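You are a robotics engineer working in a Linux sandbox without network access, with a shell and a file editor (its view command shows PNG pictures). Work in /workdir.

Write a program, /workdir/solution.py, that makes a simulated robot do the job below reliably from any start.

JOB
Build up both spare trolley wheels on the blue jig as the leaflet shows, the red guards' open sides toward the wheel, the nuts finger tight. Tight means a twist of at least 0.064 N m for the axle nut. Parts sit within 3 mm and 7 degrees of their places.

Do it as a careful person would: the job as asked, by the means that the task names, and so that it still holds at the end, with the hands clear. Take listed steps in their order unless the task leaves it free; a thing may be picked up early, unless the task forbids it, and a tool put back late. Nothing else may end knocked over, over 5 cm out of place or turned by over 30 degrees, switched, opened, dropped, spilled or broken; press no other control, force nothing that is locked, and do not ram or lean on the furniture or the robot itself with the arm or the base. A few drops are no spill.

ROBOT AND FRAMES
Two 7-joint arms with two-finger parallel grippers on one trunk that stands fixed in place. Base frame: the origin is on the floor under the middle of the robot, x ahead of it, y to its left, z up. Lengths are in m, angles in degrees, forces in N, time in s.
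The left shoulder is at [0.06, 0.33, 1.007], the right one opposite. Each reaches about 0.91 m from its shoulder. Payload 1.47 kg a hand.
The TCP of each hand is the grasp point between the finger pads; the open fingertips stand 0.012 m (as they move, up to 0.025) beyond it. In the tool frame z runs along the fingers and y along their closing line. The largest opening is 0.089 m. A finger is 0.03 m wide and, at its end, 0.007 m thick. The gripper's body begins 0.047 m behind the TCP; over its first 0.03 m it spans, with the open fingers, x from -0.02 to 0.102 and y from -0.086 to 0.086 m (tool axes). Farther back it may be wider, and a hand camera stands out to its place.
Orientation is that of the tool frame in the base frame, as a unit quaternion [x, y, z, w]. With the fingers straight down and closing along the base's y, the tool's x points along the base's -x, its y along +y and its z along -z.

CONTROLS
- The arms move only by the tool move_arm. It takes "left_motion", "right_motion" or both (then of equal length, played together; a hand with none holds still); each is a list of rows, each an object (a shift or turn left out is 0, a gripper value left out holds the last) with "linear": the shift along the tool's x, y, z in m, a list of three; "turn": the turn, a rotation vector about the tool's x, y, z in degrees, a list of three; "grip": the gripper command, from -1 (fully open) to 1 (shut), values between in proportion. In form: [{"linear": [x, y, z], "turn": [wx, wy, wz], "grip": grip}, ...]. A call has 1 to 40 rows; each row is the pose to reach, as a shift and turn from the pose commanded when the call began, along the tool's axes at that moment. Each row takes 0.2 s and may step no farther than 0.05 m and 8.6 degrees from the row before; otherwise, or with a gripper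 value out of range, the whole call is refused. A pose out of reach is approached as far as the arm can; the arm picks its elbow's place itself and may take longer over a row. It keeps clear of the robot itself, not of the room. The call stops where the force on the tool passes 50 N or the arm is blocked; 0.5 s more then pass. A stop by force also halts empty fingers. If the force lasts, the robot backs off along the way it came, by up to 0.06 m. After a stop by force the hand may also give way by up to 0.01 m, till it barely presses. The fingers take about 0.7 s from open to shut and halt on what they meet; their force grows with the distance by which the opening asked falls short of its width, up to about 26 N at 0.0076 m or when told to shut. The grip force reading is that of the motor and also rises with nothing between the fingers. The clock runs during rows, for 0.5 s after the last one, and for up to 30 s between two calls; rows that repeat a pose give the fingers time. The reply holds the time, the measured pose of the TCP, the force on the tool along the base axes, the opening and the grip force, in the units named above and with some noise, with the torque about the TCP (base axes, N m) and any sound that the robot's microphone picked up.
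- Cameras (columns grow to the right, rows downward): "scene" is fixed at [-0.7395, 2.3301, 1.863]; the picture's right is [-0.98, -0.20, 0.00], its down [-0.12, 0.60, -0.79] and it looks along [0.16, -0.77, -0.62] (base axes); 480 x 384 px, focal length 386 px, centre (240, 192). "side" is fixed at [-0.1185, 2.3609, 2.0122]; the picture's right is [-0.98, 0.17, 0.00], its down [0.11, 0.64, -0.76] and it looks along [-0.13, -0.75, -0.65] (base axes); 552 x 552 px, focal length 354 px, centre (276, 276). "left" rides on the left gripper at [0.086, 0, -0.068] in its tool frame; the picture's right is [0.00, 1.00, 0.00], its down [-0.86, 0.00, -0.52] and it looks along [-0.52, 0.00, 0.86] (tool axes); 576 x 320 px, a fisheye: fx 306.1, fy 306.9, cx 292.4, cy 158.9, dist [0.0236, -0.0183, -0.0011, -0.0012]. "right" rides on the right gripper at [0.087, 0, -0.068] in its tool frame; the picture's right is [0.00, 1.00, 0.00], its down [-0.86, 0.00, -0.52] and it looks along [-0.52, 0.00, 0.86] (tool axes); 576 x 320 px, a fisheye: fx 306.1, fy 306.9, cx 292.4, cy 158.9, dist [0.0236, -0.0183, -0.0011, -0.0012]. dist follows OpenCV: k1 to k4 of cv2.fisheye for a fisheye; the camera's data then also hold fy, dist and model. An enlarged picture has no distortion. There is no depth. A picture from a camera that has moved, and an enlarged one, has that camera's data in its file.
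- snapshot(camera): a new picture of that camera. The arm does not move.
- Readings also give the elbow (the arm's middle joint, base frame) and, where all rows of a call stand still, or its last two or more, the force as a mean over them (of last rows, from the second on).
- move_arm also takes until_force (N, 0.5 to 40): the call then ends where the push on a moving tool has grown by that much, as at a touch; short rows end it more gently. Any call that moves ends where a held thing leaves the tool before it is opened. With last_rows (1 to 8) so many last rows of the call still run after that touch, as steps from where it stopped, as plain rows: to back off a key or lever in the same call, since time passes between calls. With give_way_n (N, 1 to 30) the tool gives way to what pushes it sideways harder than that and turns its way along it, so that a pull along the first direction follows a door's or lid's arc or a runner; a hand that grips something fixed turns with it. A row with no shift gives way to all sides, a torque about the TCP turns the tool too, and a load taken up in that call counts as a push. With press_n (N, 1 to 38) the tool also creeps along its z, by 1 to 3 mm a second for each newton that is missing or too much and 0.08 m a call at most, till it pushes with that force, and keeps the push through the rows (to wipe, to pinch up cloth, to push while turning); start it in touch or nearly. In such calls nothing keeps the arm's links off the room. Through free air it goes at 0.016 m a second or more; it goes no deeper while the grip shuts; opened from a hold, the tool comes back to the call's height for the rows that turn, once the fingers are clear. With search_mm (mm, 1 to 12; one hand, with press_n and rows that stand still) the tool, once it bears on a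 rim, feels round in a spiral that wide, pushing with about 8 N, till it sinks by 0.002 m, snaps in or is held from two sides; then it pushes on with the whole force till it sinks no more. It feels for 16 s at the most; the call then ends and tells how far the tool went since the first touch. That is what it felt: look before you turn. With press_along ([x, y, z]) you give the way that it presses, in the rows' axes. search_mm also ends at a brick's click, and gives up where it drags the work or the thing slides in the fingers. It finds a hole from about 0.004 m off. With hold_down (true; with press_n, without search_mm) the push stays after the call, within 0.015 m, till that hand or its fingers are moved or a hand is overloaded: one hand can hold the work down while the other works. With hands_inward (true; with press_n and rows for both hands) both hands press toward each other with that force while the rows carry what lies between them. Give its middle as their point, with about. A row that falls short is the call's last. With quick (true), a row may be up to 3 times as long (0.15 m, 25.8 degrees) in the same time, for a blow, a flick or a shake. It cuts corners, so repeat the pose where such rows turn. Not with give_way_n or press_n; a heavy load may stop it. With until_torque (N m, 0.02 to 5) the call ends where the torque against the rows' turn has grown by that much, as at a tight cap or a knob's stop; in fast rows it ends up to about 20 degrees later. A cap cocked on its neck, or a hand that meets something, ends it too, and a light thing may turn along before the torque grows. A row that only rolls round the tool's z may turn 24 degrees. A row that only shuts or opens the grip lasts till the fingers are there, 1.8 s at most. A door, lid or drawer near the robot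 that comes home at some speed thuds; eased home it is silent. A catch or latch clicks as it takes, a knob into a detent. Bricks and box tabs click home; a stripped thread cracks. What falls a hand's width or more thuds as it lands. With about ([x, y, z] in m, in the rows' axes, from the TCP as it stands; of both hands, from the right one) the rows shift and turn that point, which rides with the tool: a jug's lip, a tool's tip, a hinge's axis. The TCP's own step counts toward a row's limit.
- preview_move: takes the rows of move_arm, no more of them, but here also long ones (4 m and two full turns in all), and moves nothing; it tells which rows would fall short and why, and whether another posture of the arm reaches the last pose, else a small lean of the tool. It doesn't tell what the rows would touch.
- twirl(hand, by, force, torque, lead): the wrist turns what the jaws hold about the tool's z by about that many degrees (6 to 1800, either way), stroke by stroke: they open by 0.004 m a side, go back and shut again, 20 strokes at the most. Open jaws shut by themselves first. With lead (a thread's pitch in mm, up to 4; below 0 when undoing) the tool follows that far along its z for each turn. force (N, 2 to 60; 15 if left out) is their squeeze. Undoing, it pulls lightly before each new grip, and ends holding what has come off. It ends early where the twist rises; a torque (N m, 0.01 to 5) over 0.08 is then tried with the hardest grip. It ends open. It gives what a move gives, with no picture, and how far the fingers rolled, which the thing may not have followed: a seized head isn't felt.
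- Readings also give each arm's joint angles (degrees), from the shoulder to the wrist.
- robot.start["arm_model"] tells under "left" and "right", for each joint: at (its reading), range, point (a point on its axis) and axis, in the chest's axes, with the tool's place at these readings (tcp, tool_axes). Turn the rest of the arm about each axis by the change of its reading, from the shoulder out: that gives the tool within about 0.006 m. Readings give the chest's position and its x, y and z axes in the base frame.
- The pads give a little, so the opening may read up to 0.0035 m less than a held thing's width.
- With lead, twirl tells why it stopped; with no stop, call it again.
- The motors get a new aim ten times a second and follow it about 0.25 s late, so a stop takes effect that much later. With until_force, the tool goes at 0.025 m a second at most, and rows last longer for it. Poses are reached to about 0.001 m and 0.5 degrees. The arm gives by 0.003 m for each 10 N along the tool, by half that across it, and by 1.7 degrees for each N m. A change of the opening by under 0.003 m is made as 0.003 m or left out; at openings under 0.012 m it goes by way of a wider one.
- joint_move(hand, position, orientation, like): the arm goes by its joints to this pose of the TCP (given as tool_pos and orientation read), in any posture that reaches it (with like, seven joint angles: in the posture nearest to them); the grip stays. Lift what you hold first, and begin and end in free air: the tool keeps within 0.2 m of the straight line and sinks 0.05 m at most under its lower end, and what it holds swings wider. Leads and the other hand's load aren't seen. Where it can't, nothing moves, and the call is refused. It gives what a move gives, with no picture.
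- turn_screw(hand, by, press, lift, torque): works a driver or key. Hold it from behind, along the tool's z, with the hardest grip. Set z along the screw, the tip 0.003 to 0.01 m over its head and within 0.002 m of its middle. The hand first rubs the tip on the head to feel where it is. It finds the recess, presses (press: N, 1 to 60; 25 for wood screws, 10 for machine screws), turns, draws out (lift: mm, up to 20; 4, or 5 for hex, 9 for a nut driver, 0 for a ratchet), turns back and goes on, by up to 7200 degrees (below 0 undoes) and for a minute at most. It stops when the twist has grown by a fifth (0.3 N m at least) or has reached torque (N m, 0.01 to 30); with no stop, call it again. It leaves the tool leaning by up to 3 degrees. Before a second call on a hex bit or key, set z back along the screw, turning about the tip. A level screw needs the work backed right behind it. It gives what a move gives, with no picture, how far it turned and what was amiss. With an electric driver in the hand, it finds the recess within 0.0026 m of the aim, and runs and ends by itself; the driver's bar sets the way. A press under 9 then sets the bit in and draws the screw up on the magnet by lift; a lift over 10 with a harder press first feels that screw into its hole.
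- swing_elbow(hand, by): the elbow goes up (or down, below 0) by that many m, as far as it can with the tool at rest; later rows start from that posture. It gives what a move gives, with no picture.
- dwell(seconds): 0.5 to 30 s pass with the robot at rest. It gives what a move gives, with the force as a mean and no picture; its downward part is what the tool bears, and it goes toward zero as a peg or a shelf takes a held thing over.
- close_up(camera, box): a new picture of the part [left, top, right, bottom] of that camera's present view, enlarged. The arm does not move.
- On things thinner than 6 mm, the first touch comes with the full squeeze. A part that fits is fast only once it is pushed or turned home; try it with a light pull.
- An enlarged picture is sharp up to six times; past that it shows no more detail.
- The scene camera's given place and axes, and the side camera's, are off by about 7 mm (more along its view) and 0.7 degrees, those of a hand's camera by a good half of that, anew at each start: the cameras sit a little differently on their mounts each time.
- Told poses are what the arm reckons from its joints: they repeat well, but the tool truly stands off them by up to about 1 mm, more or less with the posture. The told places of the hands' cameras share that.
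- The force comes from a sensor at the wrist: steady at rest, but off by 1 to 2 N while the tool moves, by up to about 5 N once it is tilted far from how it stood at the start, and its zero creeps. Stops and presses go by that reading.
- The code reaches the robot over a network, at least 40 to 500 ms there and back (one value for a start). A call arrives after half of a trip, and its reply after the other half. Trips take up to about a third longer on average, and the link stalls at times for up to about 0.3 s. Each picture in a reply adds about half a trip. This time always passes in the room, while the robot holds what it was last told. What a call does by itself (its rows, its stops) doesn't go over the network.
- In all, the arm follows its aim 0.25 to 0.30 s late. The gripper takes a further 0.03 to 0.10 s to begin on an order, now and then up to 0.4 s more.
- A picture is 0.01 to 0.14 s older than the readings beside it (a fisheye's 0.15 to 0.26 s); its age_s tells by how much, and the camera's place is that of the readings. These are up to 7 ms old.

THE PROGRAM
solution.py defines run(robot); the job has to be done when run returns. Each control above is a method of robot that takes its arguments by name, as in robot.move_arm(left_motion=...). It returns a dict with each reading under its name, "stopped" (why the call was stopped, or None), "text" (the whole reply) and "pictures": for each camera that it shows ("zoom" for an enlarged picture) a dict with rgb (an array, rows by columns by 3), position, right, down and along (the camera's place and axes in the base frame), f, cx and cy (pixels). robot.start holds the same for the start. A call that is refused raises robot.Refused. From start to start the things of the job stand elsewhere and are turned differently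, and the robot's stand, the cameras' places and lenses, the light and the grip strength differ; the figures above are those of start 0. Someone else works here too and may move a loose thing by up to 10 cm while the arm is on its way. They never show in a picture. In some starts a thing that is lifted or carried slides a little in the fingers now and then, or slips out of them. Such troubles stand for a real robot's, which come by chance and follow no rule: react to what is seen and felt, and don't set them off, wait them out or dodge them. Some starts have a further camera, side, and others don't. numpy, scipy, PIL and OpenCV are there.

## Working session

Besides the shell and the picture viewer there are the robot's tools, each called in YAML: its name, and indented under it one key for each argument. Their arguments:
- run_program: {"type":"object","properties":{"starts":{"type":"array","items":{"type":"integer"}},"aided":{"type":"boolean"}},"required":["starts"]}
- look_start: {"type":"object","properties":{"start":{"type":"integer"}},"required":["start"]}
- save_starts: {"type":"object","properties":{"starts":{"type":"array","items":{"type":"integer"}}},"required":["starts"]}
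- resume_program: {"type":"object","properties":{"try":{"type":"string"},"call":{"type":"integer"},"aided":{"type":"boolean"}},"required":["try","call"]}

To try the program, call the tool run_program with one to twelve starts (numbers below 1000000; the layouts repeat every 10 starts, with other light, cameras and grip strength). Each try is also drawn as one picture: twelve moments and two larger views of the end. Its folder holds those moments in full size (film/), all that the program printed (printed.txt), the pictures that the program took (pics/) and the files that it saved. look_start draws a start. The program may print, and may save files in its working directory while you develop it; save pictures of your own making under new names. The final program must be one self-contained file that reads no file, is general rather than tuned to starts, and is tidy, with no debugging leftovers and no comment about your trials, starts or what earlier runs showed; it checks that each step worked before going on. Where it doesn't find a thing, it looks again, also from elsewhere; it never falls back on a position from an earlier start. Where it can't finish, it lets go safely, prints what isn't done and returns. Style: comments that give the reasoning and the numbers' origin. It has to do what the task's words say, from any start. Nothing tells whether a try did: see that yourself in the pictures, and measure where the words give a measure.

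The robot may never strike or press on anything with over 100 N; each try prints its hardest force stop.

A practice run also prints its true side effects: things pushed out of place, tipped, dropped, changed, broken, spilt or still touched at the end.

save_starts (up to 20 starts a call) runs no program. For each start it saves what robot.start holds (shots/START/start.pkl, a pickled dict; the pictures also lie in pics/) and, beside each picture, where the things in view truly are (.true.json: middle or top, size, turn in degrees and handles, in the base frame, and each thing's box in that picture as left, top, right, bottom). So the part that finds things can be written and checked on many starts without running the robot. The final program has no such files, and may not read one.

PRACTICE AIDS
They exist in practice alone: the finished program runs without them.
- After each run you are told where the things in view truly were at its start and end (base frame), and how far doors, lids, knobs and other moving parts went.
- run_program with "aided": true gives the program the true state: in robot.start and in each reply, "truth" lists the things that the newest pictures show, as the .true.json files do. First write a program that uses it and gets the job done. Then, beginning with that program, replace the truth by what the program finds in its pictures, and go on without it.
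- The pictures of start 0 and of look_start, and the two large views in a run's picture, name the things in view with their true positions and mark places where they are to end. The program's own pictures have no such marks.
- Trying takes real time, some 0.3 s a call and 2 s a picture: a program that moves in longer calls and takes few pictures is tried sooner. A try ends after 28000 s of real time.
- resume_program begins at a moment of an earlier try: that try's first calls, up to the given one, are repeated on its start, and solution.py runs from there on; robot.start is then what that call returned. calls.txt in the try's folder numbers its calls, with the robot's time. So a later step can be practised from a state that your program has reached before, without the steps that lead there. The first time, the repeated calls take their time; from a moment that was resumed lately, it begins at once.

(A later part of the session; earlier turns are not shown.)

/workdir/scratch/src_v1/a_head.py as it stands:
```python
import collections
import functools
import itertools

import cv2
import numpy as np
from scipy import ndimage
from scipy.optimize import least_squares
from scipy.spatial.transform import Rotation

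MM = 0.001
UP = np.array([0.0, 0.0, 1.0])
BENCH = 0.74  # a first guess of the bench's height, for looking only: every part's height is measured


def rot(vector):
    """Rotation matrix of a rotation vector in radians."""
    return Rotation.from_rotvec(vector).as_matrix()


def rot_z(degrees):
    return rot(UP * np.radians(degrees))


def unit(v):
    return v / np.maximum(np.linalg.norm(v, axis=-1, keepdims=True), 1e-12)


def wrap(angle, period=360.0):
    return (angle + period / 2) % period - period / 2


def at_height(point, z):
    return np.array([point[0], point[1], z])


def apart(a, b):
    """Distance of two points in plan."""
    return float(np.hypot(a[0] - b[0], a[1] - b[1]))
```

```bash
cd /workdir; ls; wc -l src/*; cat build.sh
```

```text
__pycache__
build.sh
pics
runs
scratch
shots
solution.py
src
start0
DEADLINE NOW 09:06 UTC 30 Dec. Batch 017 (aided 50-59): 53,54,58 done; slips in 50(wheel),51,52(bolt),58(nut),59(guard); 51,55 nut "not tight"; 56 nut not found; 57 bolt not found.
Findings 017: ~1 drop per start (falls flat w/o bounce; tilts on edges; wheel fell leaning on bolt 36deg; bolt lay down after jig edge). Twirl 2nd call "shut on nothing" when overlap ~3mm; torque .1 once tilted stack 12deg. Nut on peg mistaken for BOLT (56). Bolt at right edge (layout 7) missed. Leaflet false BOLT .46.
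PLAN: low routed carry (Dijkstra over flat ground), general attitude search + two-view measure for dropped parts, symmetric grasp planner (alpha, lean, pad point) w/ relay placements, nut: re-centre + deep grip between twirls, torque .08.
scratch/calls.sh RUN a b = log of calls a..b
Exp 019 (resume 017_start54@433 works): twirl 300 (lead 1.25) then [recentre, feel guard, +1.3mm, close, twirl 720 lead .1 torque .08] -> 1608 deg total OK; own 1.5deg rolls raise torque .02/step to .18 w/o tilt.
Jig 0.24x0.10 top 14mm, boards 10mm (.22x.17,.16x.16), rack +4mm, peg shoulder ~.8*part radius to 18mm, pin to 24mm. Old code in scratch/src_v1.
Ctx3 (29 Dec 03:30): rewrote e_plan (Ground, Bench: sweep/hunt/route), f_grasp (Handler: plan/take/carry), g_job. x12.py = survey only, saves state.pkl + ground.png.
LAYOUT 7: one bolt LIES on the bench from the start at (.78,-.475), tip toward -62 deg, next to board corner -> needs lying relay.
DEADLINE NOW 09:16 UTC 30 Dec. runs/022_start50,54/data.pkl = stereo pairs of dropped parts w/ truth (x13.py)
   46 src/a_head.py
  364 src/b_view.py
   32 src/c_shapes.py
  367 src/d_arm.py
  247 src/e_plan.py
  234 src/f_grasp.py
  272 src/g_job.py
 1562 total
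#!/bin/bash
# ./build.sh -> final; ./build.sh dev -> with logging; ./build.sh scratch/xN.py -> experiment.  Lines ending in "# DEV" are dropped from the final.
cd /workdir
if [ "$1" = dev ]; then cat src/*.py scratch/dev.py > solution.py
elif [ -n "$1" ]; then cat src/*.py $1 scratch/dev.py > solution.py
else cat src/*.py | grep -v '# DEV$' > solution.py; fi
python3 -m py_compile solution.py
```

```bash
cd /workdir; cat src/a_head.py src/b_view.py
```

```text
import collections
import contextlib
import functools
import itertools

import cv2
import numpy as np
from scipy import ndimage, sparse
from scipy.optimize import least_squares
from scipy.sparse.csgraph import dijkstra
from scipy.spatial.transform import Rotation

MM = 0.001
UP = np.array([0.0, 0.0, 1.0])
BENCH = 0.74  # a first guess of the bench's height, for looking only: every part's height is measured


def rot(vector):
    """Rotation matrix of a rotation vector in radians."""
    return Rotation.from_rotvec(vector).as_matrix()


def rot_z(degrees):
    return rot(UP * np.radians(degrees))


def unit(v):
    return v / np.maximum(np.linalg.norm(v, axis=-1, keepdims=True), 1e-12)


def wrap(angle, period=360.0):
    return (angle + period / 2) % period - period / 2


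def at_height(point, z):
    return np.array([point[0], point[1], z])


def apart(a, b):
    """Distance in plan of two points, or of many from one."""
    return np.hypot(a[..., 0] - b[0], a[..., 1] - b[1])


def grid(x, y, z):
    return np.array(list(itertools.product(x, y, z)))


# ---------------------------------------------------------------- pictures

MAP_BORDER = 260  # pixels: the farthest that an outline is shifted over a picture
SURE, LIKELY = 0.45, 0.35  # a part that is there shows 50 to 95 % of its edges; clutter bears out some 30 %


class View:
    """A picture with its camera's place and axes (columns: right, down, along)."""

    def __init__(self, picture, place, axes, blind=()):
        self.rgb = picture["rgb"]
        self.focal = np.array([picture["f"], picture.get("fy", picture["f"])])
        self.centre = np.array([picture["cx"], picture["cy"]])
        self.dist = picture.get("dist")
        self.place, self.axes = place, axes
        self.blind = blind  # boxes (centre, axes, half sizes) that hide things: the fingers

    def _bend(self, angle):
        return 1 + sum(k * angle ** (2 * i + 2) for i, k in enumerate(self.dist))

    def project(self, points):
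        q = (np.asarray(points) - self.place) @ self.axes
        if self.dist is None:
            return q[..., :2] / np.maximum(q[..., 2:], 1e-6) * self.focal + self.centre
        off_axis = np.maximum(np.hypot(q[..., 0], q[..., 1]), 1e-12)
        angle = np.minimum(np.arctan2(off_axis, q[..., 2]), 1.4)
        return q[..., :2] * (angle * self._bend(angle) / off_axis)[..., None] * self.focal + self.centre

    def rays(self, pixels):
        m = (np.asarray(pixels, float) - self.centre) / self.focal
        depth = np.ones(m.shape[:-1])
        if self.dist is not None:
            bent = angle = np.maximum(np.linalg.norm(m, axis=-1), 1e-9)
            for _ in range(8):
                angle = bent / self._bend(angle)
            depth = bent / np.tan(angle)
        return unit(np.concatenate([m, depth[..., None]], -1)) @ self.axes.T

    def on_level(self, pixels, z):
        d = self.rays(pixels)
        return self.place + d * ((z - self.place[2]) / d[..., 2:])

    def shows(self, points, margin=3):
        """Which points lie in the picture and are not behind a finger."""
        uv = self.project(points)
        seen = ((uv > margin) & (uv < np.array(self.rgb.shape[1::-1]) - 1 - margin)).all(-1)
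        for centre, axes, half in self.blind:
            eye, d = (self.place - centre) @ axes, (points - self.place) @ axes
            d = np.where(abs(d) < 1e-9, 1e-9, d)
            a, b = (-half - eye) / d, (half - eye) / d
            enter, leave = np.minimum(a, b).max(-1), np.maximum(a, b).min(-1)
            seen &= ~((enter < leave) & (enter < 1) & (leave > 0))
        return seen

    def scale_at(self, point):
        """Pixels to the metre."""
        return self.focal[0] / np.linalg.norm(point - self.place)

    def shrunk(self, point, scale):
        """The same view with no more than this scale at point: coarse guesses match coarse pictures."""
        size = np.array(self.rgb.shape[1::-1])
        small = np.rint(size * min(1.0, scale / self.scale_at(point))).astype(int)
        (f, fy), (cx, cy) = self.focal * small / size, (self.centre + 0.5) * small / size - 0.5
        rgb = cv2.resize(self.rgb, small.tolist(), interpolation=cv2.INTER_AREA)
        return View(dict(rgb=rgb, f=f, fy=fy, cx=cx, cy=cy), self.place, self.axes, self.blind)

    def blurred_slopes(self, blur):
        """Colour gradients along columns and rows, in units of the picture's grain.

        The square root evens out the contrast of dark and bright parts."""
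        tone = cv2.GaussianBlur(np.sqrt(self.rgb.astype(np.float32) + 4), (0, 0), blur)
        du, dv = (cv2.Sobel(tone, -1, a, 1 - a) / 8 for a in (1, 0))
        grain = np.median(np.sqrt((du ** 2 + dv ** 2).sum(-1))) + 0.003
        return du / grain, dv / grain

    def slopes(self):
        return self.blurred_slopes(1.0)

    def edge_maps(self):
        """For each of 12 directions, how clearly an edge crosses it at each pixel (0 to 1)."""
        du, dv = self.blurred_slopes(1.5)
        uu, uv, vv = (du * du).sum(-1), (du * dv).sum(-1), (dv * dv).sum(-1)
        power = uu + vv + 1e-9
        weight = np.sqrt(power) / (np.sqrt(power) + 4.0)
        shares = [(uu * np.cos(a) ** 2 + uv * np.sin(2 * a) + vv * np.sin(a) ** 2) / power
                  for a in np.arange(12) * np.pi / 12]
        return [np.pad((weight * share ** 3).astype(np.float32), MAP_BORDER) for share in shares]


def pick_pixels(image, uv):
    """Interpolated picture values at an array of pixel places."""
    flat = uv.reshape(-1, 2)
    planes = np.moveaxis(np.atleast_3d(image), -1, 0)
    values = [ndimage.map_coordinates(p, flat.T[::-1], order=1, mode="nearest") for p in planes]
    return np.stack(values, -1).reshape(uv.shape[:-1] + (-1,))


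# ---------------------------------------------------------------- edge models

def hex_radius(x, y):
    """Half the width across flats of the hexagon through (x, y); its flats face the x axis."""
    return np.maximum(abs(x), abs(x) * 0.5 + abs(y) * np.sqrt(0.75))


class Shape:
    """A part as its edges, in mm about its own z axis, from its foot.

    Each body is a closed outline of (radius, height) corners.  A third entry "hex" makes that
    corner a hexagon of this half width across flats; "plain" marks a corner that shows no edge."""

    def __init__(self, *bodies):
        self.bodies = [[(c[0] * MM, c[1] * MM, c[2] if len(c) > 2 else "round") for c in b] for b in bodies]
        self.radius = max(c[0] for b in self.bodies for c in b)
        self.height = max(c[1] for b in self.bodies for c in b)
        self.size = max(2 * self.radius, self.height)
        self.six_sided = any(c[2] == "hex" for b in self.bodies for c in b)
        across = np.linspace(-1, 1, 14) * self.radius
        box = grid(across, across, np.linspace(0.04, 0.96, 9) * self.height)
        self.filling = box[self.contains(box)]
        self.hull = np.array([rot_z(angle) @ [self.radius, 0, z] for z in (0, self.height) for angle in range(0, 360, 15)])
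        cut = grid([0], np.linspace(0, 1.2 * self.radius, 120), np.linspace(0, 0.999 * self.height, 120)).reshape(120, 120, 3)
        self.profile = cut[:, 0, 1], np.where(self.contains(cut), cut[..., 2], -1).max(1)  # its top by the radius

    def contains(self, p):
        radii = {False: np.hypot(p[..., 0], p[..., 1]), True: hex_radius(p[..., 0], p[..., 1])}
        z, solid = p[..., 2], False
        for body in self.bodies:
            odd = np.zeros(z.shape, bool)  # crossings of the outline on the way outward
            for (r0, z0, k0), (r1, z1, k1) in zip(body, body[1:] + body[:1]):
                if z0 != z1:
                    wall = r0 + (z - z0) * (r1 - r0) / (z1 - z0)
                    odd ^= ((z0 > z) != (z1 > z)) & (radii[k0 == k1 == "hex"] < wall)
            solid = solid | odd
        return solid

    def edges(self, eye, pitch):
        """Points and directions, every pitch or so, of the edges in sight from eye."""
        runs = []

        def line(a, b):
            n = int(np.linalg.norm(b - a) / pitch) + 1
            runs.append((a + (b - a) * ((np.arange(n) + 0.5) / n)[:, None], np.tile(unit(b - a), (n, 1))))

        def around(r, z, angle):
            return np.stack([r * np.cos(angle), r * np.sin(angle), np.full_like(angle, z)], -1)

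        corners = np.radians(np.arange(30.0, 391.0, 60.0))
        for body in self.bodies:
            for (r, z, kind), (r1, z1, kind1) in zip(body, body[1:] + body[:1]):
                if kind == "hex":
                    ring = around(r / np.sqrt(0.75), z, corners)
                    for a, b in zip(ring, ring[1:]):
                        line(a, b)
                        if kind1 == "hex" and z1 != z:
                            line(a, at_height(a, z1))
                elif kind == "round" and r > 0:
                    angle = np.linspace(0, 2 * np.pi, int(2 * np.pi * r / pitch) + 6, endpoint=False)
                    runs.append((around(r, z, angle), around(1.0, 0.0, angle + np.pi / 2)))
                if "hex" not in (kind, kind1) and r == r1 > 0 and z1 > z and np.hypot(*eye[:2]) > r:
                    grazing = np.arctan2(eye[1], eye[0]) + np.arccos(r / np.hypot(*eye[:2])) * np.array([-1, 1])
                    for a in around(r, z, grazing):
                        line(a, at_height(a, z1))
        points, tangents = (np.concatenate(x) for x in zip(*runs))
        steps = np.geomspace(0.2 * MM, 2 * self.radius + self.height, 40)
        hidden = self.contains(points[:, None] + unit(eye - points)[:, None] * steps[:, None]).any(1)
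        return points[~hidden], tangents[~hidden]


def outline(view, shape, place, axes, gap=5.0):
    """The shape's edges that the view shows, gap pixels apart: own points and picture normals."""
    points, tangents = shape.edges((view.place - place) @ axes, gap / view.scale_at(place))
    keep = view.shows(points @ axes.T + place)
    points, tangents = points[keep], tangents[keep]
    along = unit(view.project((points + 1e-5 * tangents) @ axes.T + place) - view.project(points @ axes.T + place))
    return points, along[:, ::-1] * [1, -1]


def shares(normals):
    """Weights that sum to one and give each direction of edge the same say: two long lines alone, as
    along a board, don't make a bolt."""
    weights = 1 / (((normals @ normals.T) ** 8).mean(1) + 0.1)
    return weights / weights.sum()


def score_map(view, guess, reach):
    """How well the outline of a guess lies on edges when it is shifted by whole pixels, up to reach (m)."""
    points, normals = outline(view, guess.shape, guess.place, guess.axes)
    span, maps = min(int(reach * view.scale_at(guess.place)) + 2, MAP_BORDER), view.edge_maps
    score = np.zeros((2 * span + 1, 2 * span + 1), np.float32)
    uv = np.rint(view.project(guess.carry(points))).astype(int) + MAP_BORDER - span
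    ways = np.rint(np.arctan2(normals[:, 1], normals[:, 0]) / np.pi * len(maps)).astype(int) % len(maps)
    for (u, v), way, share in zip(uv, ways, shares(normals).tolist() if len(uv) else ()):
        score += share * maps[way][v:v + len(score), u:u + len(score)]
    return score * min(len(uv) / 24, 1)


def slide_over(view, guess, reach):
    """Shift a guess sideways by up to reach (m); the best score and the guess moved there."""
    score = score_map(view, guess, reach)
    shift = np.array(np.unravel_index(score.argmax(), score.shape))[::-1] - len(score) // 2
    return score.max(), guess.moved(view.on_level(view.project(guess.middle) + shift, guess.middle[2]) - guess.middle)


def nearest_edges(view, uv, normals, span):
    """The picture's edge within span pixels along each normal: its offset and clearness (0 to 1)."""
    t = np.arange(-span - 0.5, span + 0.51, 0.5)
    du, dv = (pick_pixels(g, uv[:, None] + normals[:, None] * t[:, None]) for g in view.slopes)
    nu, nv = normals[:, None, :1], normals[:, None, 1:]
    across, along = np.linalg.norm(du * nu + dv * nv, axis=-1), np.linalg.norm(dv * nu - du * nv, axis=-1)
    mid = across[:, 1:-1]
    peak = (mid >= across[:, :-2]) & (mid > across[:, 2:]) & (along[:, 1:-1] < 0.5 * mid)
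    clear = peak * mid ** 2 / (mid ** 2 + 4.0 ** 2)
    rows, k = np.arange(len(uv)), (clear * np.exp(-(t[1:-1] / span) ** 2)).argmax(1)
    a, b, c = (across[rows, k + i] for i in range(3))
    return t[k + 1] + 0.25 * np.clip((a - c) / np.minimum(a - 2 * b + c, -1e-9), -2, 2), clear[rows, k]


class Fit:
    """Where a shape is: its foot and its axes, and the share and number of its edge points that were seen."""

    def __init__(self, shape, place, axes=np.eye(3), support=0.0, evidence=0.0):
        self.shape, self.place, self.axes, self.support, self.evidence = shape, place, axes, support, evidence

    @property
    def yaw(self):
        return float(np.degrees(np.arctan2(self.axes[1, 0], self.axes[0, 0])))

    @property
    def tilt(self):
        return float(np.degrees(np.arccos(np.clip(self.axes[2, 2], -1, 1))))

    @property
    def middle(self):
        return self.place + self.axes[:, 2] * self.shape.height / 2

    @property
    def top(self):
        return self.place + self.axes[:, 2] * self.shape.height

    def carry(self, points):
        """Points given in the shape's own frame, in the base frame."""
        return points @ self.axes.T + self.place

    def contains(self, points):
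        return self.shape.contains((points - self.place) @ self.axes)

    @property
    def hull(self):
        return self.carry(self.shape.hull)

    def roof(self, points, margin):
        """The height of its top under each point; with a margin, or tilted, it counts as a larger cylinder."""
        off = apart(points, self.middle)
        if margin or self.tilt > 3:
            return np.where(off < apart(self.hull, self.middle).max() + margin, self.hull[:, 2].max(), 0)
        return self.place[2] + np.interp(off, *self.shape.profile)

    def moved(self, shift=0.0, turn=np.eye(3)):
        """The same shifted, and turned about its middle."""
        return self.out_of(self.middle - turn @ self.middle + shift, turn)

    def out_of(self, place, axes):
        """From the frame with this place and axes to the base frame."""
        return Fit(self.shape, place + axes @ self.place, axes @ self.axes, self.support, self.evidence)

    def into(self, place, axes):
        return self.out_of(-axes.T @ place, axes.T)


def refine(views, guess, slack, start=None):
    """Draw a shape's edges onto those of the pictures, beginning at the place start.

    The result is held to the guess within the slack: sideways and in height (m), and in tilt (degrees)."""
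    shape, tilt = guess.shape, np.radians(slack[2])
    slack = np.array([slack[0], slack[0], slack[1], tilt, tilt, float(shape.six_sided)]) + 1e-9
    x = np.r_[np.zeros(3) if start is None else start - guess.place, np.zeros(3)]

    def pose(x):
        return guess.place + x[:3], guess.axes @ rot(x[3:])

    def pixels(view, points, x):
        place, axes = pose(x)
        return view.project(points @ axes.T + place)

    for span in (4, 3, 2, 2):
        slopes, offsets, clears, says = [], [], [], []
        for view in views:
            points, normals = outline(view, shape, *pose(x), gap=3.0)
            if len(points):
                uv = pixels(view, points, x)
                offset, clear = nearest_edges(view, uv, normals, span)
                slopes.append(np.stack([((pixels(view, points, x + d) - uv) * normals).sum(1) / 1e-6
                                        for d in np.eye(6) * 1e-6], 1))
                offsets.append(offset)
                clears.append(clear)
                says.append(shares(normals) * len(points))
        if sum(map(len, offsets)) < 12:
            return Fit(shape, guess.place, guess.axes)
        slope, offset, clear = np.concatenate(slopes), np.concatenate(offsets), np.concatenate(clears)
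        miss = np.zeros_like(offset)
        for _ in range(6):
            # Errors of neighbouring points go together, so all of them count as some 30 of half a pixel.
            weight = clear / (1 + (miss / (0.3 * span)) ** 2) ** 2 * 120 / len(offset)
            step = np.linalg.solve((slope.T * weight) @ slope + np.diag(slack ** -2.0),
                                   slope.T @ (weight * offset) - x / slack ** 2)
            miss = offset - slope @ step
        x, borne_out = x + step, clear * (abs(miss) < 1.0)
    f = Fit(shape, *pose(x), float(np.mean(borne_out * np.concatenate(says))), borne_out.sum()); f.plain = borne_out.mean(); return f


def locate(view, guesses, reach, slack):
    """Find a shape in one picture within reach (m) of one of these guesses; the three likeliest are refined."""
    trials = sorted((slide_over(view, guess, reach) + (guess,) for guess in guesses), key=lambda trial: -trial[0])
    fits = [refine([view], guess, slack, slide_over(view, shifted, min(reach, 2 * MM))[1].place)
            for score, shifted, guess in trials[:3] if score > 0.2]
    return max(fits, key=lambda fit: fit.support, default=Fit(guesses[0].shape, guesses[0].place, guesses[0].axes))


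def variants(fit, rises=(0,), spins=(0,), along=UP):
    """Guesses round a fit: raised by so many mm (moving in the direction along), and spun by so many degrees."""
    return [fit.moved(along / along[2] * rise * MM, rot(fit.axes[:, 2] * np.radians(spin)))
            for rise in rises for spin in (spins if fit.shape.six_sided else (0,))]


def attitudes(fit, most, step, spins=(0,)):
    """Guesses round a fit: tilted to all sides by up to most degrees, step apart, and spun."""
    tilts = [rot(fit.axes @ rot_z(side)[:, 1] * np.radians(tilt)) for tilt in range(0, most + 1, step)
             for side in np.linspace(0, 360, int(360 * np.sin(np.radians(tilt)) / step) + 1, endpoint=False)]
    return [spun.moved(turn=tilt) for spun in variants(fit, spins=spins) for tilt in tilts]


def match_pair(views, guesses, reach, rise):
    """Shift each guess by up to reach sideways and rise in height till it suits both views; best first.

    Each good place in the first picture is a line of sight, which is followed through the second."""
    matches = []
    for guess in guesses:
        first, second = (score_map(view, guess, reach + rise / 2) for view in views)
        peaks = np.argwhere((first == cv2.dilate(first, np.ones((7, 7)))) & (first > 0.15))
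        peaks = peaks[np.argsort(-first[tuple(peaks.T)])[:8]]
        spots = views[0].on_level(views[0].project(guess.middle) + peaks[:, None, ::-1] - len(first) // 2,
                                  guess.middle[2] + np.linspace(-rise, rise, 33)[:, None])
        u, v = np.rint(views[1].project(spots) - views[1].project(guess.middle)).astype(int).T + len(second) // 2
        scores = first[tuple(peaks.T)] * cv2.dilate(second, np.ones((3, 3)))[v.clip(0, len(second) - 1),
                                                                             u.clip(0, len(second) - 1)]
        matches += [(line.max(), guess, places[line.argmax()]) for line, places in zip(scores.T, spots)]
    return (guess.moved(middle - guess.middle) for _, guess, middle in sorted(matches, key=lambda match: -match[0]))


def settle_pair(views, rough):
    """The exact pose near a rough one.  Its support is that of the single views, which a joint fit
    would understate: the cameras' places disagree by a pixel or two."""
    size, fits = rough.shape.size, []
    small = [view.shrunk(rough.middle, 70 / size) for view in views]
    large = [view.shrunk(rough.middle, 160 / size) for view in views]
    guesses = attitudes(rough, 18, 6, range(0, 60, 15))
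    for guess in itertools.islice(match_pair(small, guesses, 0.002 + size / 15, 0.003 + size / 15), 4):
        fit = refine(large, refine(small, guess, (0.003, 0.005, 8)), (0.002, 0.003, 6))
        fit.support = np.mean([refine([view], fit, (0.0005, 0.0005, 0)).support for view in large])
        fits.append(fit)
    return max(fits, key=lambda fit: fit.support, default=rough)
```

```bash
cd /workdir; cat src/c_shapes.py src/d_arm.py
```

```text
# ---------------------------------------------------------------- the parts
# Sizes in mm, measured in enlarged pictures from several sides (M8 bolt, 608 bearing).

def turned_over(body, height):
    return [(c[0], height - c[1]) + tuple(c[2:]) for c in reversed(body)]


_GUARD = [(4.2, 0.6), (4.8, 0), (25, 0), (26, 1), (26, 9), (23.75, 9), (23.75, 2), (7, 2), (7, 3), (4.8, 3),
          (4.2, 2.4)]
_WHEEL_TOP = [(45, 19.5), (42, 24, "plain"), (35, 24), (32, 24), (32, 15), (14.5, 15), (14.5, 24), (12.15, 24),
              (11.2, 23), (11.2, 17), (7.3, 17), (6.5, 16.2)]
_TIP = [(4, 39.9), (3, 42.2), (0, 42.2)]

BOLT = Shape([(0, 0), (6.5, 0, "hex"), (6.5, 4.9, "hex"), (0, 4.9)], [(0, 4.9), (4, 4.9, "plain"), (4, 28)] + _TIP)
BOLT_END = Shape([(0, 35.5), (4, 35.5, "plain")] + _TIP)
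GUARD_UP = Shape(_GUARD)
GUARD_DOWN = Shape(turned_over(_GUARD, 9))
BEARING = Shape([(4.2, 0, "plain"), (11, 0, "plain"), (11, 6.5), (10.5, 7), (9.9, 7), (9.4, 6.5), (6.2, 6.5),
                 (5.7, 7), (4.7, 7), (4.2, 6.5)])
SPACER = Shape([(4.2, 0, "plain"), (6.2, 0.3), (6.2, 9.5), (5.7, 10), (4.7, 10), (4.2, 9.4)])
NUT = Shape([(4.25, 0, "plain"), (6.5, 0, "hex"), (6.5, 6.4, "hex"), (4.25, 6.4)])
WHEEL = Shape([(6.5, 0, "plain"), (42, 0, "plain"), (45, 4.5)] + _WHEEL_TOP)
SOCKET = Shape([(0, 0), (15.93, 0, "plain"), (15.93, 9.5), (15.43, 10), (6.7, 10, "hex"), (6.7, 5, "plain"), (0, 5)])
PARTS = WHEEL, GUARD_UP, GUARD_DOWN, BEARING, BOLT, SPACER, NUT


@functools.lru_cache
def peg_for(shape):
    """A board's peg: a shoulder a little narrower than its part, and a pin."""
    shoulder = min(0.85 * shape.radius / MM, 20)
    return Shape([(0, 0), (shoulder, 0), (shoulder, 8), (3, 8), (3, 14), (0, 14)])

# ---------------------------------------------------------------- the arms

CRUISE = BENCH + 0.11  # with the TCP this high the fingers pass 20 mm over a bolt in the jig


class Trouble(Exception):
    """A step did not go as planned."""


class Fatal(Trouble):
    """Trying again would not help."""


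class Slipped(Trouble):
    """The held part is gone from the fingers."""


def hand_axes(heading, lean):
    """Fingers down, their tips leaning by lean toward heading; the camera is on that side.

    So the wrist is in the middle of its range, and a leaning hand has its camera on top."""
    return rot_z(heading) @ rot([0, -np.radians(lean), 0]) @ np.diag([1.0, -1.0, -1.0])


def forward(axes):
    """The level direction from the hand's fingers to its camera."""
    return unit(np.array([-axes[1, 1], axes[0, 1], 0.0]))


def alike(axes, other):
    """Whether two orientations are within 15 degrees of each other."""
    return np.trace(axes.T @ other) > 1 + 2 * np.cos(np.radians(15))


def way_out(axes):
    """The steepest direction along the finger pads: the hand comes and goes that way."""
    return unit(UP - axes[:, 1] * axes[2, 1])


def finger_length(opening):
    """How far the fingertips stand beyond the TCP: they swing on 55 mm links (fitted to touches)."""
    return np.sqrt(0.055 ** 2 - (opening / 2 - 0.009) ** 2) - 0.0298


def finger_corner(opening):
    """The fingertips' rear corner in the tool frame (they are 30 mm wide): a leaning hand's lowest point."""
    return np.array([-0.015, 0.0, finger_length(opening)])


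def grip_for(opening):
    return float(np.clip(1 - (opening + 0.0008) / 0.045, -1, 1))


@functools.lru_cache
def hand_points(opening):
    """Points on the hand's outside in the tool frame, read off pictures of one hand taken by the other.

    The fingers are given 0.7 mm all round for the errors of sight and of the arm."""
    pad, tip, wide = opening / 2, finger_length(opening) + 0.0007, np.linspace(-1, 1, 11)
    knuckle = np.linspace([0, pad + 0.018, tip - 0.042], [0, 0.052 + 0.39 * opening, -0.042], 6)
    half = np.vstack([grid(0.0157 * wide, pad + np.array([-0.0007, 0.0035, 0.0077]), tip - np.arange(0, 0.04, 0.004)),
                      grid([-0.008, 0, 0.008], [pad + 0.013], tip - np.arange(0.012, 0.04, 0.005)),
                      knuckle + [0.007, 0, 0], knuckle - [0.007, 0, 0],
                      grid(0.027 * wide, np.linspace(0, 0.05, 7), [-0.037]),  # body
                      grid([-0.036, 0.036], [0, 0.025, 0.05], [-0.08, -0.11, -0.14, -0.17]),
                      grid([-0.059], [0, 0.01, 0.02], [-0.074, -0.087, -0.1, -0.113]),  # box on its back
                      grid([0.07, 0.09, 0.107], [0, 0.015], [-0.062, -0.08, -0.098])])  # camera
    return np.vstack([half, half * [1, -1, 1]])


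class Arm:
    """One arm with its camera.  It keeps track of the commanded pose, which rows start from."""

    def __init__(self, robot, side):
        self.robot, self.side, self.reply = robot, side, robot.start
        self.outward = 1 if side == "left" else -1  # the sign of y on this arm's side
        self.chest, self.model = np.array(robot.start["chest position"]), robot.start["arm_model"][side]
        self.shoulder = self.chest + self.model["point"][0]
        self.wall = 0.0  # the y of the wall on the right; taken to be near until it is seen
        self.lens = robot.start["pictures"][side]
        place, axes = self.told_camera(self.lens)
        self.mount = self.axes.T @ (place - self.place), self.axes.T @ axes
        self.mount_error = np.zeros(6)  # shift and turn of the true camera, in the told one's axes
        self.at_rest = False
        self.restart_aim()

    def read(self, name):
        return np.array(self.reply[f"{self.side}_{name}"])

    @property
    def place(self):
        return self.read("tool_pos")

    @property
    def axes(self):
        return Rotation.from_quat(self.read("orientation")).as_matrix()

    @property
    def opening(self):
        return float(self.read("opening"))

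    def heading_to(self, point):
        return float(np.degrees(np.arctan2(point[1] - self.shoulder[1], point[0] - self.shoulder[0])))

    def heading_of(self, place, axes, turned=None):
        """The hand's heading, counted so that it stays within the wrist's range: near that of the arm + turned."""
        ahead, middle = forward(axes), self.heading_to(place) + (45 * self.outward if turned is None else turned)
        return middle + wrap(np.degrees(np.arctan2(ahead[1], ahead[0])) - middle)

    def awkwardness(self, place, axes):
        """A cost, roughly in degrees of lean; infinite where the camera or the hand's back would be lower than
        the fingers.  Turning inward swings the elbow out, toward the wall, so that goes less far."""
        lean = np.degrees(np.arctan2(axes[:, 2] @ forward(axes), -axes[2, 2]))
        aside = np.degrees(np.arcsin(min(abs(axes[2, 1]), 1.0)))
        turn = (self.heading_of(place, axes) - self.heading_to(place)) * self.outward
        if aside > 25 or not -32 < lean < 63 or not -60 <= turn <= 150:
            return np.inf
        return max(lean, -2 * lean) + 2 * aside + 0.1 * abs(turn) + 0.3 * max(turn - 60, 0)

    def wrist(self, place, axes):
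        """The wrist's middle: by arm_model 0.247 m behind the TCP and 0.076 m off the tool's axis."""
        behind = place - 0.247 * axes[:, 2]
        inward = self.shoulder - behind
        return behind + 0.076 * unit(inward - axes[:, 2] * (inward @ axes[:, 2]))

    def spare_reach(self, place, axes):
        """How far the elbow is from straight; upper arm and forearm span 0.649 m."""
        return 0.649 - np.linalg.norm(self.wrist(place, axes) - self.shoulder)

    def least_lean(self, point):
        """The lean that the hand needs to have its TCP at point."""
        return next((lean for lean in range(3, 60)
                     if self.spare_reach(point, hand_axes(self.heading_to(point), lean)) > 0.008), 60)

    def posture(self, joints):
        """By arm_model, at these joint angles: the TCP, the tool's axes, the elbow and the Jacobian."""
        turn, shift, points, hinges = np.eye(3), self.chest, [], []
        for point, hinge, angle in zip(self.model["point"], unit(np.array(self.model["axis"])), joints - self.model["at"]):
            points.append(turn @ point + shift)
            hinges.append(turn @ hinge)
            turn = turn @ rot(hinge * np.radians(angle))
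            shift = points[-1] - turn @ point
        tcp = turn @ self.model["tcp"] + shift
        jacobian = np.hstack([np.cross(hinges, tcp - points), hinges]).T
        return tcp, turn @ np.transpose(self.model["tool_axes"]), points[3], jacobian

    def follow(self, joints, poses):
        """The joint angles at each of these poses: the arm's readings show that it changes them the least it can."""
        for place, axes in poses:
            for _ in range(3):
                tcp, now, _, jacobian = self.posture(joints)
                miss = np.r_[place - tcp, Rotation.from_matrix(axes @ now.T).as_rotvec()]
                joints = joints + np.degrees(jacobian.T @ np.linalg.solve(jacobian @ jacobian.T + 1e-4 * np.eye(6), miss))
            yield joints

    # -- moving

    def tuck_elbow(self, poses):
        """Swing the elbow inward first, if along these poses it would come near the wall.

        The forearm touches the wall when the elbow is 0.145 m from it.  In steps of 20 degrees of the
        joints, the tool stays within some 3 mm."""
        steps, limit = [self.read("joint angles")], min(self.wall + 0.165, self.shoulder[1] - 0.005)
        while self.outward < 0 and min(self.posture(joints)[2][1] for joints in self.follow(steps[-1], poses)) < limit:
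            if len(steps) > 8:
                raise Trouble("the elbow would meet the wall")
            idle = np.linalg.svd(self.posture(steps[-1])[3])[2][-1]  # the change of the joints that moves no tool
            swung = max(steps[-1] + 20 * idle, steps[-1] - 20 * idle, key=lambda joints: self.posture(joints)[2][1])
            steps += self.follow(swung, [(self.aim, self.aim_axes)])
        for joints in steps[1:]:
            self.joint_move(self.aim, self.aim_axes, joints)
        if len(steps) > 1: print('RES tuck', len(steps) - 1, self.robot.n)  # DEV

    def joint_move(self, place, axes, like):
        try:
            self.reply = self.robot.joint_move(hand=self.side, position=place.tolist(), like=list(map(float, like)),
                                               orientation=Rotation.from_matrix(axes).as_quat().tolist())
        except self.robot.Refused as refusal:
            raise Trouble(f"the {self.side} arm can't take that posture") from refusal
        self.aim, self.aim_axes = place, axes
        self.mind_stop()

    def mind_stop(self, expected=False):
        """Whether the last call was stopped; raises unless that was by a touch that was asked for."""
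        stop = self.reply["stopped"] or ""
        if stop or np.linalg.norm(self.place - self.aim) > 3 * MM:
            self.restart_aim()
        if "left the tool" in stop:
            raise Slipped("it slipped out of the fingers")
        if stop and not expected:
            raise Trouble(f"the {self.side} arm met something")
        return bool(stop)

    def restart_aim(self):
        self.aim, self.aim_axes, self.aim_count = self.place, self.axes, 1

    def take(self, reply):
        self.reply = reply
        self.restart_aim()
        return reply

    def play(self, poses, grip=None, **options):
        """Run through poses, a row each; True if a touch that was asked for ended it."""
        self.at_rest = False
        for first in range(0, len(poses), 40):
            part = poses[first:first + 40]
            rows = [{"linear": (self.aim_axes.T @ (place - self.aim)).tolist(),
                     "turn": Rotation.from_matrix(self.aim_axes.T @ axes).as_rotvec(degrees=True).tolist(),
                     **({} if grip is None else {"grip": grip})} for place, axes in part]
            self.reply = self.robot.move_arm(**{self.side + "_motion": rows}, **options)
            self.aim, self.aim_axes = part[-1]
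            if self.mind_stop(expected=bool(options)):
                return True
            # Each pose is reached with a chance error of some 0.3 mm: average these out of the aim.
            self.aim_count = min(self.aim_count + 1, 6)
            self.aim = self.aim + (self.place - self.aim) / self.aim_count
            turn = Rotation.from_matrix(self.axes @ self.aim_axes.T).as_rotvec()
            self.aim_axes = rot(turn / self.aim_count) @ self.aim_axes
        return False

    def turns_to(self, goal, goal_axes, count):
        """Axes in count steps from the present ones to those at a goal, the way round that the wrist can go."""
        turned = self.outward * self.read("joint angles")[6]
        swing = self.heading_of(goal, goal_axes) - self.heading_of(self.aim, self.aim_axes, turned)
        tilt = Rotation.from_matrix(rot_z(-swing) @ goal_axes @ self.aim_axes.T).as_rotvec()
        return [rot_z(swing * share) @ rot(tilt * share) @ self.aim_axes for share in np.linspace(0, 1, count + 1)]

    def go(self, *targets, step=0.03, rest=2, far=False, **options):
        """Straight lines through targets (place, axes); rest rows let the arm and its camera settle."""
        poses, (place, axes) = [], (self.aim, self.aim_axes)
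        for goal, goal_axes in targets:
            turn = Rotation.from_matrix(goal_axes @ axes.T).as_rotvec()
            count = int(max(np.linalg.norm(goal - place) / step, np.degrees(np.linalg.norm(turn)) / 8)) + 1
            poses += [(place + (goal - place) * k / count, rot(turn * k / count) @ axes) for k in range(1, count + 1)]
            place, axes = goal, goal_axes
        if far:
            self.tuck_elbow(poses)
        return self.play(poses + poses[-1:] * rest, **options)

    def shift(self, by, **options):
        return self.go((self.aim + by, self.aim_axes), **options)

    def travel(self, place, axes, height=CRUISE, **options):
        """Up to height (of the TCP), across, and down to the pose."""
        way = np.linspace(at_height(self.aim, max(self.aim[2], height)), at_height(place, max(place[2], height)), 3)
        poses = list(zip(way, self.turns_to(place, axes, 2)))[int(self.aim[2] >= height):]
        self.go(*poses, *[(place, axes)] * int(place[2] < height), far=True, **options)
        if np.linalg.norm(self.place - place) > 5 * MM:
            raise Trouble(f"the {self.side} arm fell short")

    def lower(self, depth, force, step=1.2 * MM):
        """Straight down until a touch; True if there was one.  The arm goes on for 0.25 s after it, so
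        at 6 mm/s and its stiffness of 3.3 N/mm the push grows by 5 N more at most."""
        return self.shift(-UP * depth, step=step, rest=0, until_force=force)

    def feel_in(self):
        """Feel round for the hole with a light push straight down."""
        print('RES search')  # DEV
        self.play([(self.aim, self.aim_axes)] * 2, press_n=8, search_mm=3, press_along=(-UP @ self.aim_axes).tolist())
        self.restart_aim()
        return True

    def rise(self, height):
        if self.aim[2] < height - 2 * MM:
            self.go((at_height(self.aim, height), self.aim_axes), rest=0)

    def set_fingers(self, opening):
        self.play([(self.aim, self.aim_axes)] * 2, grip=grip_for(opening))

    def shut(self):
        self.play([(self.aim, self.aim_axes)] * 3, grip=1)

    def rest(self, first_move=False):
        """To the rest pose, high and to the arm's own side, in a posture with the elbow swung inward.

        That keeps the forearm off the wall; along rows the elbow wanders, so it is set anew here."""
        place, axes = at_height(self.shoulder + [0.5, 0, 0], 1.02), hand_axes(0, 0)
        if self.at_rest:
            return
        if not first_move:
            self.rise(CRUISE)
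            with contextlib.suppress(Trouble):
                self.travel(place, axes, rest=0)
        self.joint_move(place, axes, np.array([-25, 5, 20, 110, 0, 70, -5]) * self.outward ** np.arange(1, 8))
        self.at_rest = True

    # -- looking

    @staticmethod
    def told_camera(picture):
        u, _, v = np.linalg.svd(np.array([picture["right"], picture["down"], picture["along"]], float).T)
        return np.array(picture["position"], float), u @ v

    def finger_boxes(self):
        """The fingers as boxes, with 1 mm to spare: 7 mm thick at the end, 12 mm from 20 mm behind it."""
        boxes, tip = [], finger_length(self.opening)
        for sign, (back, thick) in itertools.product((-1, 1), ((0.0, 0.007), (0.02, 0.012))):
            middle = [0, sign * (self.opening + thick + MM) / 2, tip - back - 0.04]
            boxes.append((self.place + self.axes @ middle, self.axes, np.array([0.016, thick / 2 + MM, 0.041])))
        return boxes

    def view_of(self, picture, told=None):
        place, axes = told or self.told_camera(picture)
        return View(picture, place + axes @ self.mount_error[:3], axes @ rot(self.mount_error[3:]), self.finger_boxes())

    def wide_view(self):
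        return self.view_of(self.robot.snapshot(camera=self.side)["pictures"][self.side])

    def close_picture(self, point, radius):
        """An enlarged picture of what lies within radius of point; 96 px is the sixfold one."""
        view = self.view_of(self.lens, (self.place + self.axes @ self.mount[0], self.axes @ self.mount[1]))
        size = np.array(view.rgb.shape[1::-1])
        half = int(np.clip(radius / np.linalg.norm(point - view.place) * view.focal[0], 48, size.min() / 2))
        u, v = np.clip(view.project(point), half, size - half).astype(int).tolist()
        return self.robot.close_up(camera=self.side, box=[u - half, v - half, u + half, v + half])["pictures"]["zoom"]

    def close_view(self, point, radius):
        return self.view_of(self.close_picture(point, radius))

    def feel_height(self, point, opening):
        """Touch a level surface at point with the fingers' corners, until two touches agree."""
        axes = hand_axes(self.heading_to(point), self.least_lean(point + UP * 0.025 + 0.015 * unit(point - self.shoulder)))
        self.go((point + UP * 0.02 - axes @ finger_corner(opening), axes), grip=grip_for(opening))
        heights = []
        while len(heights) < 5 and self.lower(0.042, 4):
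            heights.append((self.place + self.axes @ finger_corner(self.opening))[2])
            self.shift(UP * 3 * MM, rest=1)
            if len(heights) > 1 and abs(heights[-1] - heights[-2]) < 0.4 * MM:
                return np.mean(heights[-2:])
        raise Trouble("the jig could not be felt")

    def calibrate(self, socket):
        """Find how the camera really sits, and return the socket's true place.

        Shifted views of the socket give the camera's turn, turned views its offset from the tool's axis.
        No view can tell its offset along that axis, so a touch on the socket's top settles that."""
        heading, sights = self.heading_to(socket.place), []

        def misses(x, height):
            gaps = [(c + a @ (x[:3] + rot(x[3:6]) @ q) - x[6:], a @ unit(q)) for c, a, q in sights]
            # A fit is good to 0.15 mm across the line of sight, and a fifth as good along it.
            return np.concatenate([(gap - 0.8 * ray * (ray @ gap)) / (0.15 * MM) for gap, ray in gaps]
                                  + [x[:3] / 0.005, x[3:6] / 0.007, [(x[8] - height) / (0.1 * MM)]])

        def solve(height):
            x = least_squares(misses, np.r_[self.mount_error, socket.top], x_scale=MM, args=(height,)).x
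            self.mount_error = x[:6]
            print('calib', (x * 1000).round(2), (misses(x, height)[:-7] * 0.15).round(2)) if len(sights) > 5 else 0  # DEV
            return socket.moved(x[6:] - socket.top)

        for turn, back, aside, above in ((0, 40, 0, 140), (0, 55, 0, 55), (0, 35, 35, 50), (0, 35, -35, 50),
                                         (50, 30, 0, 50), (100, 30, 0, 50), (150, 30, 0, 50)):
            self.go((socket.top + rot_z(heading) @ [-back, aside, above] * MM,
                     hand_axes(heading + turn * self.outward, 0)), grip=-1)
            picture = self.close_picture(socket.top, 0.03)
            view = self.view_of(picture)
            rises = range(-6, 7, 2) if sights else range(-18, 19, 3)
            fit = locate(view, variants(socket, rises, along=socket.top - view.place), 0.016, (0.02, 0.02, 0))
            dbg(view, [fit], 'cal')  # DEV
            if fit.support > LIKELY:
                sights.append((*self.told_camera(picture), view.axes.T @ (fit.top - view.place)))
                socket = solve(fit.top[2])
        if len(sights) < 5:
            raise Trouble(f"the {self.side} camera could not be calibrated")
        self.go((self.aim, hand_axes(heading + 75 * self.outward, 0)), rest=0)
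        return solve(self.feel_height(socket.top, 0.02))
```

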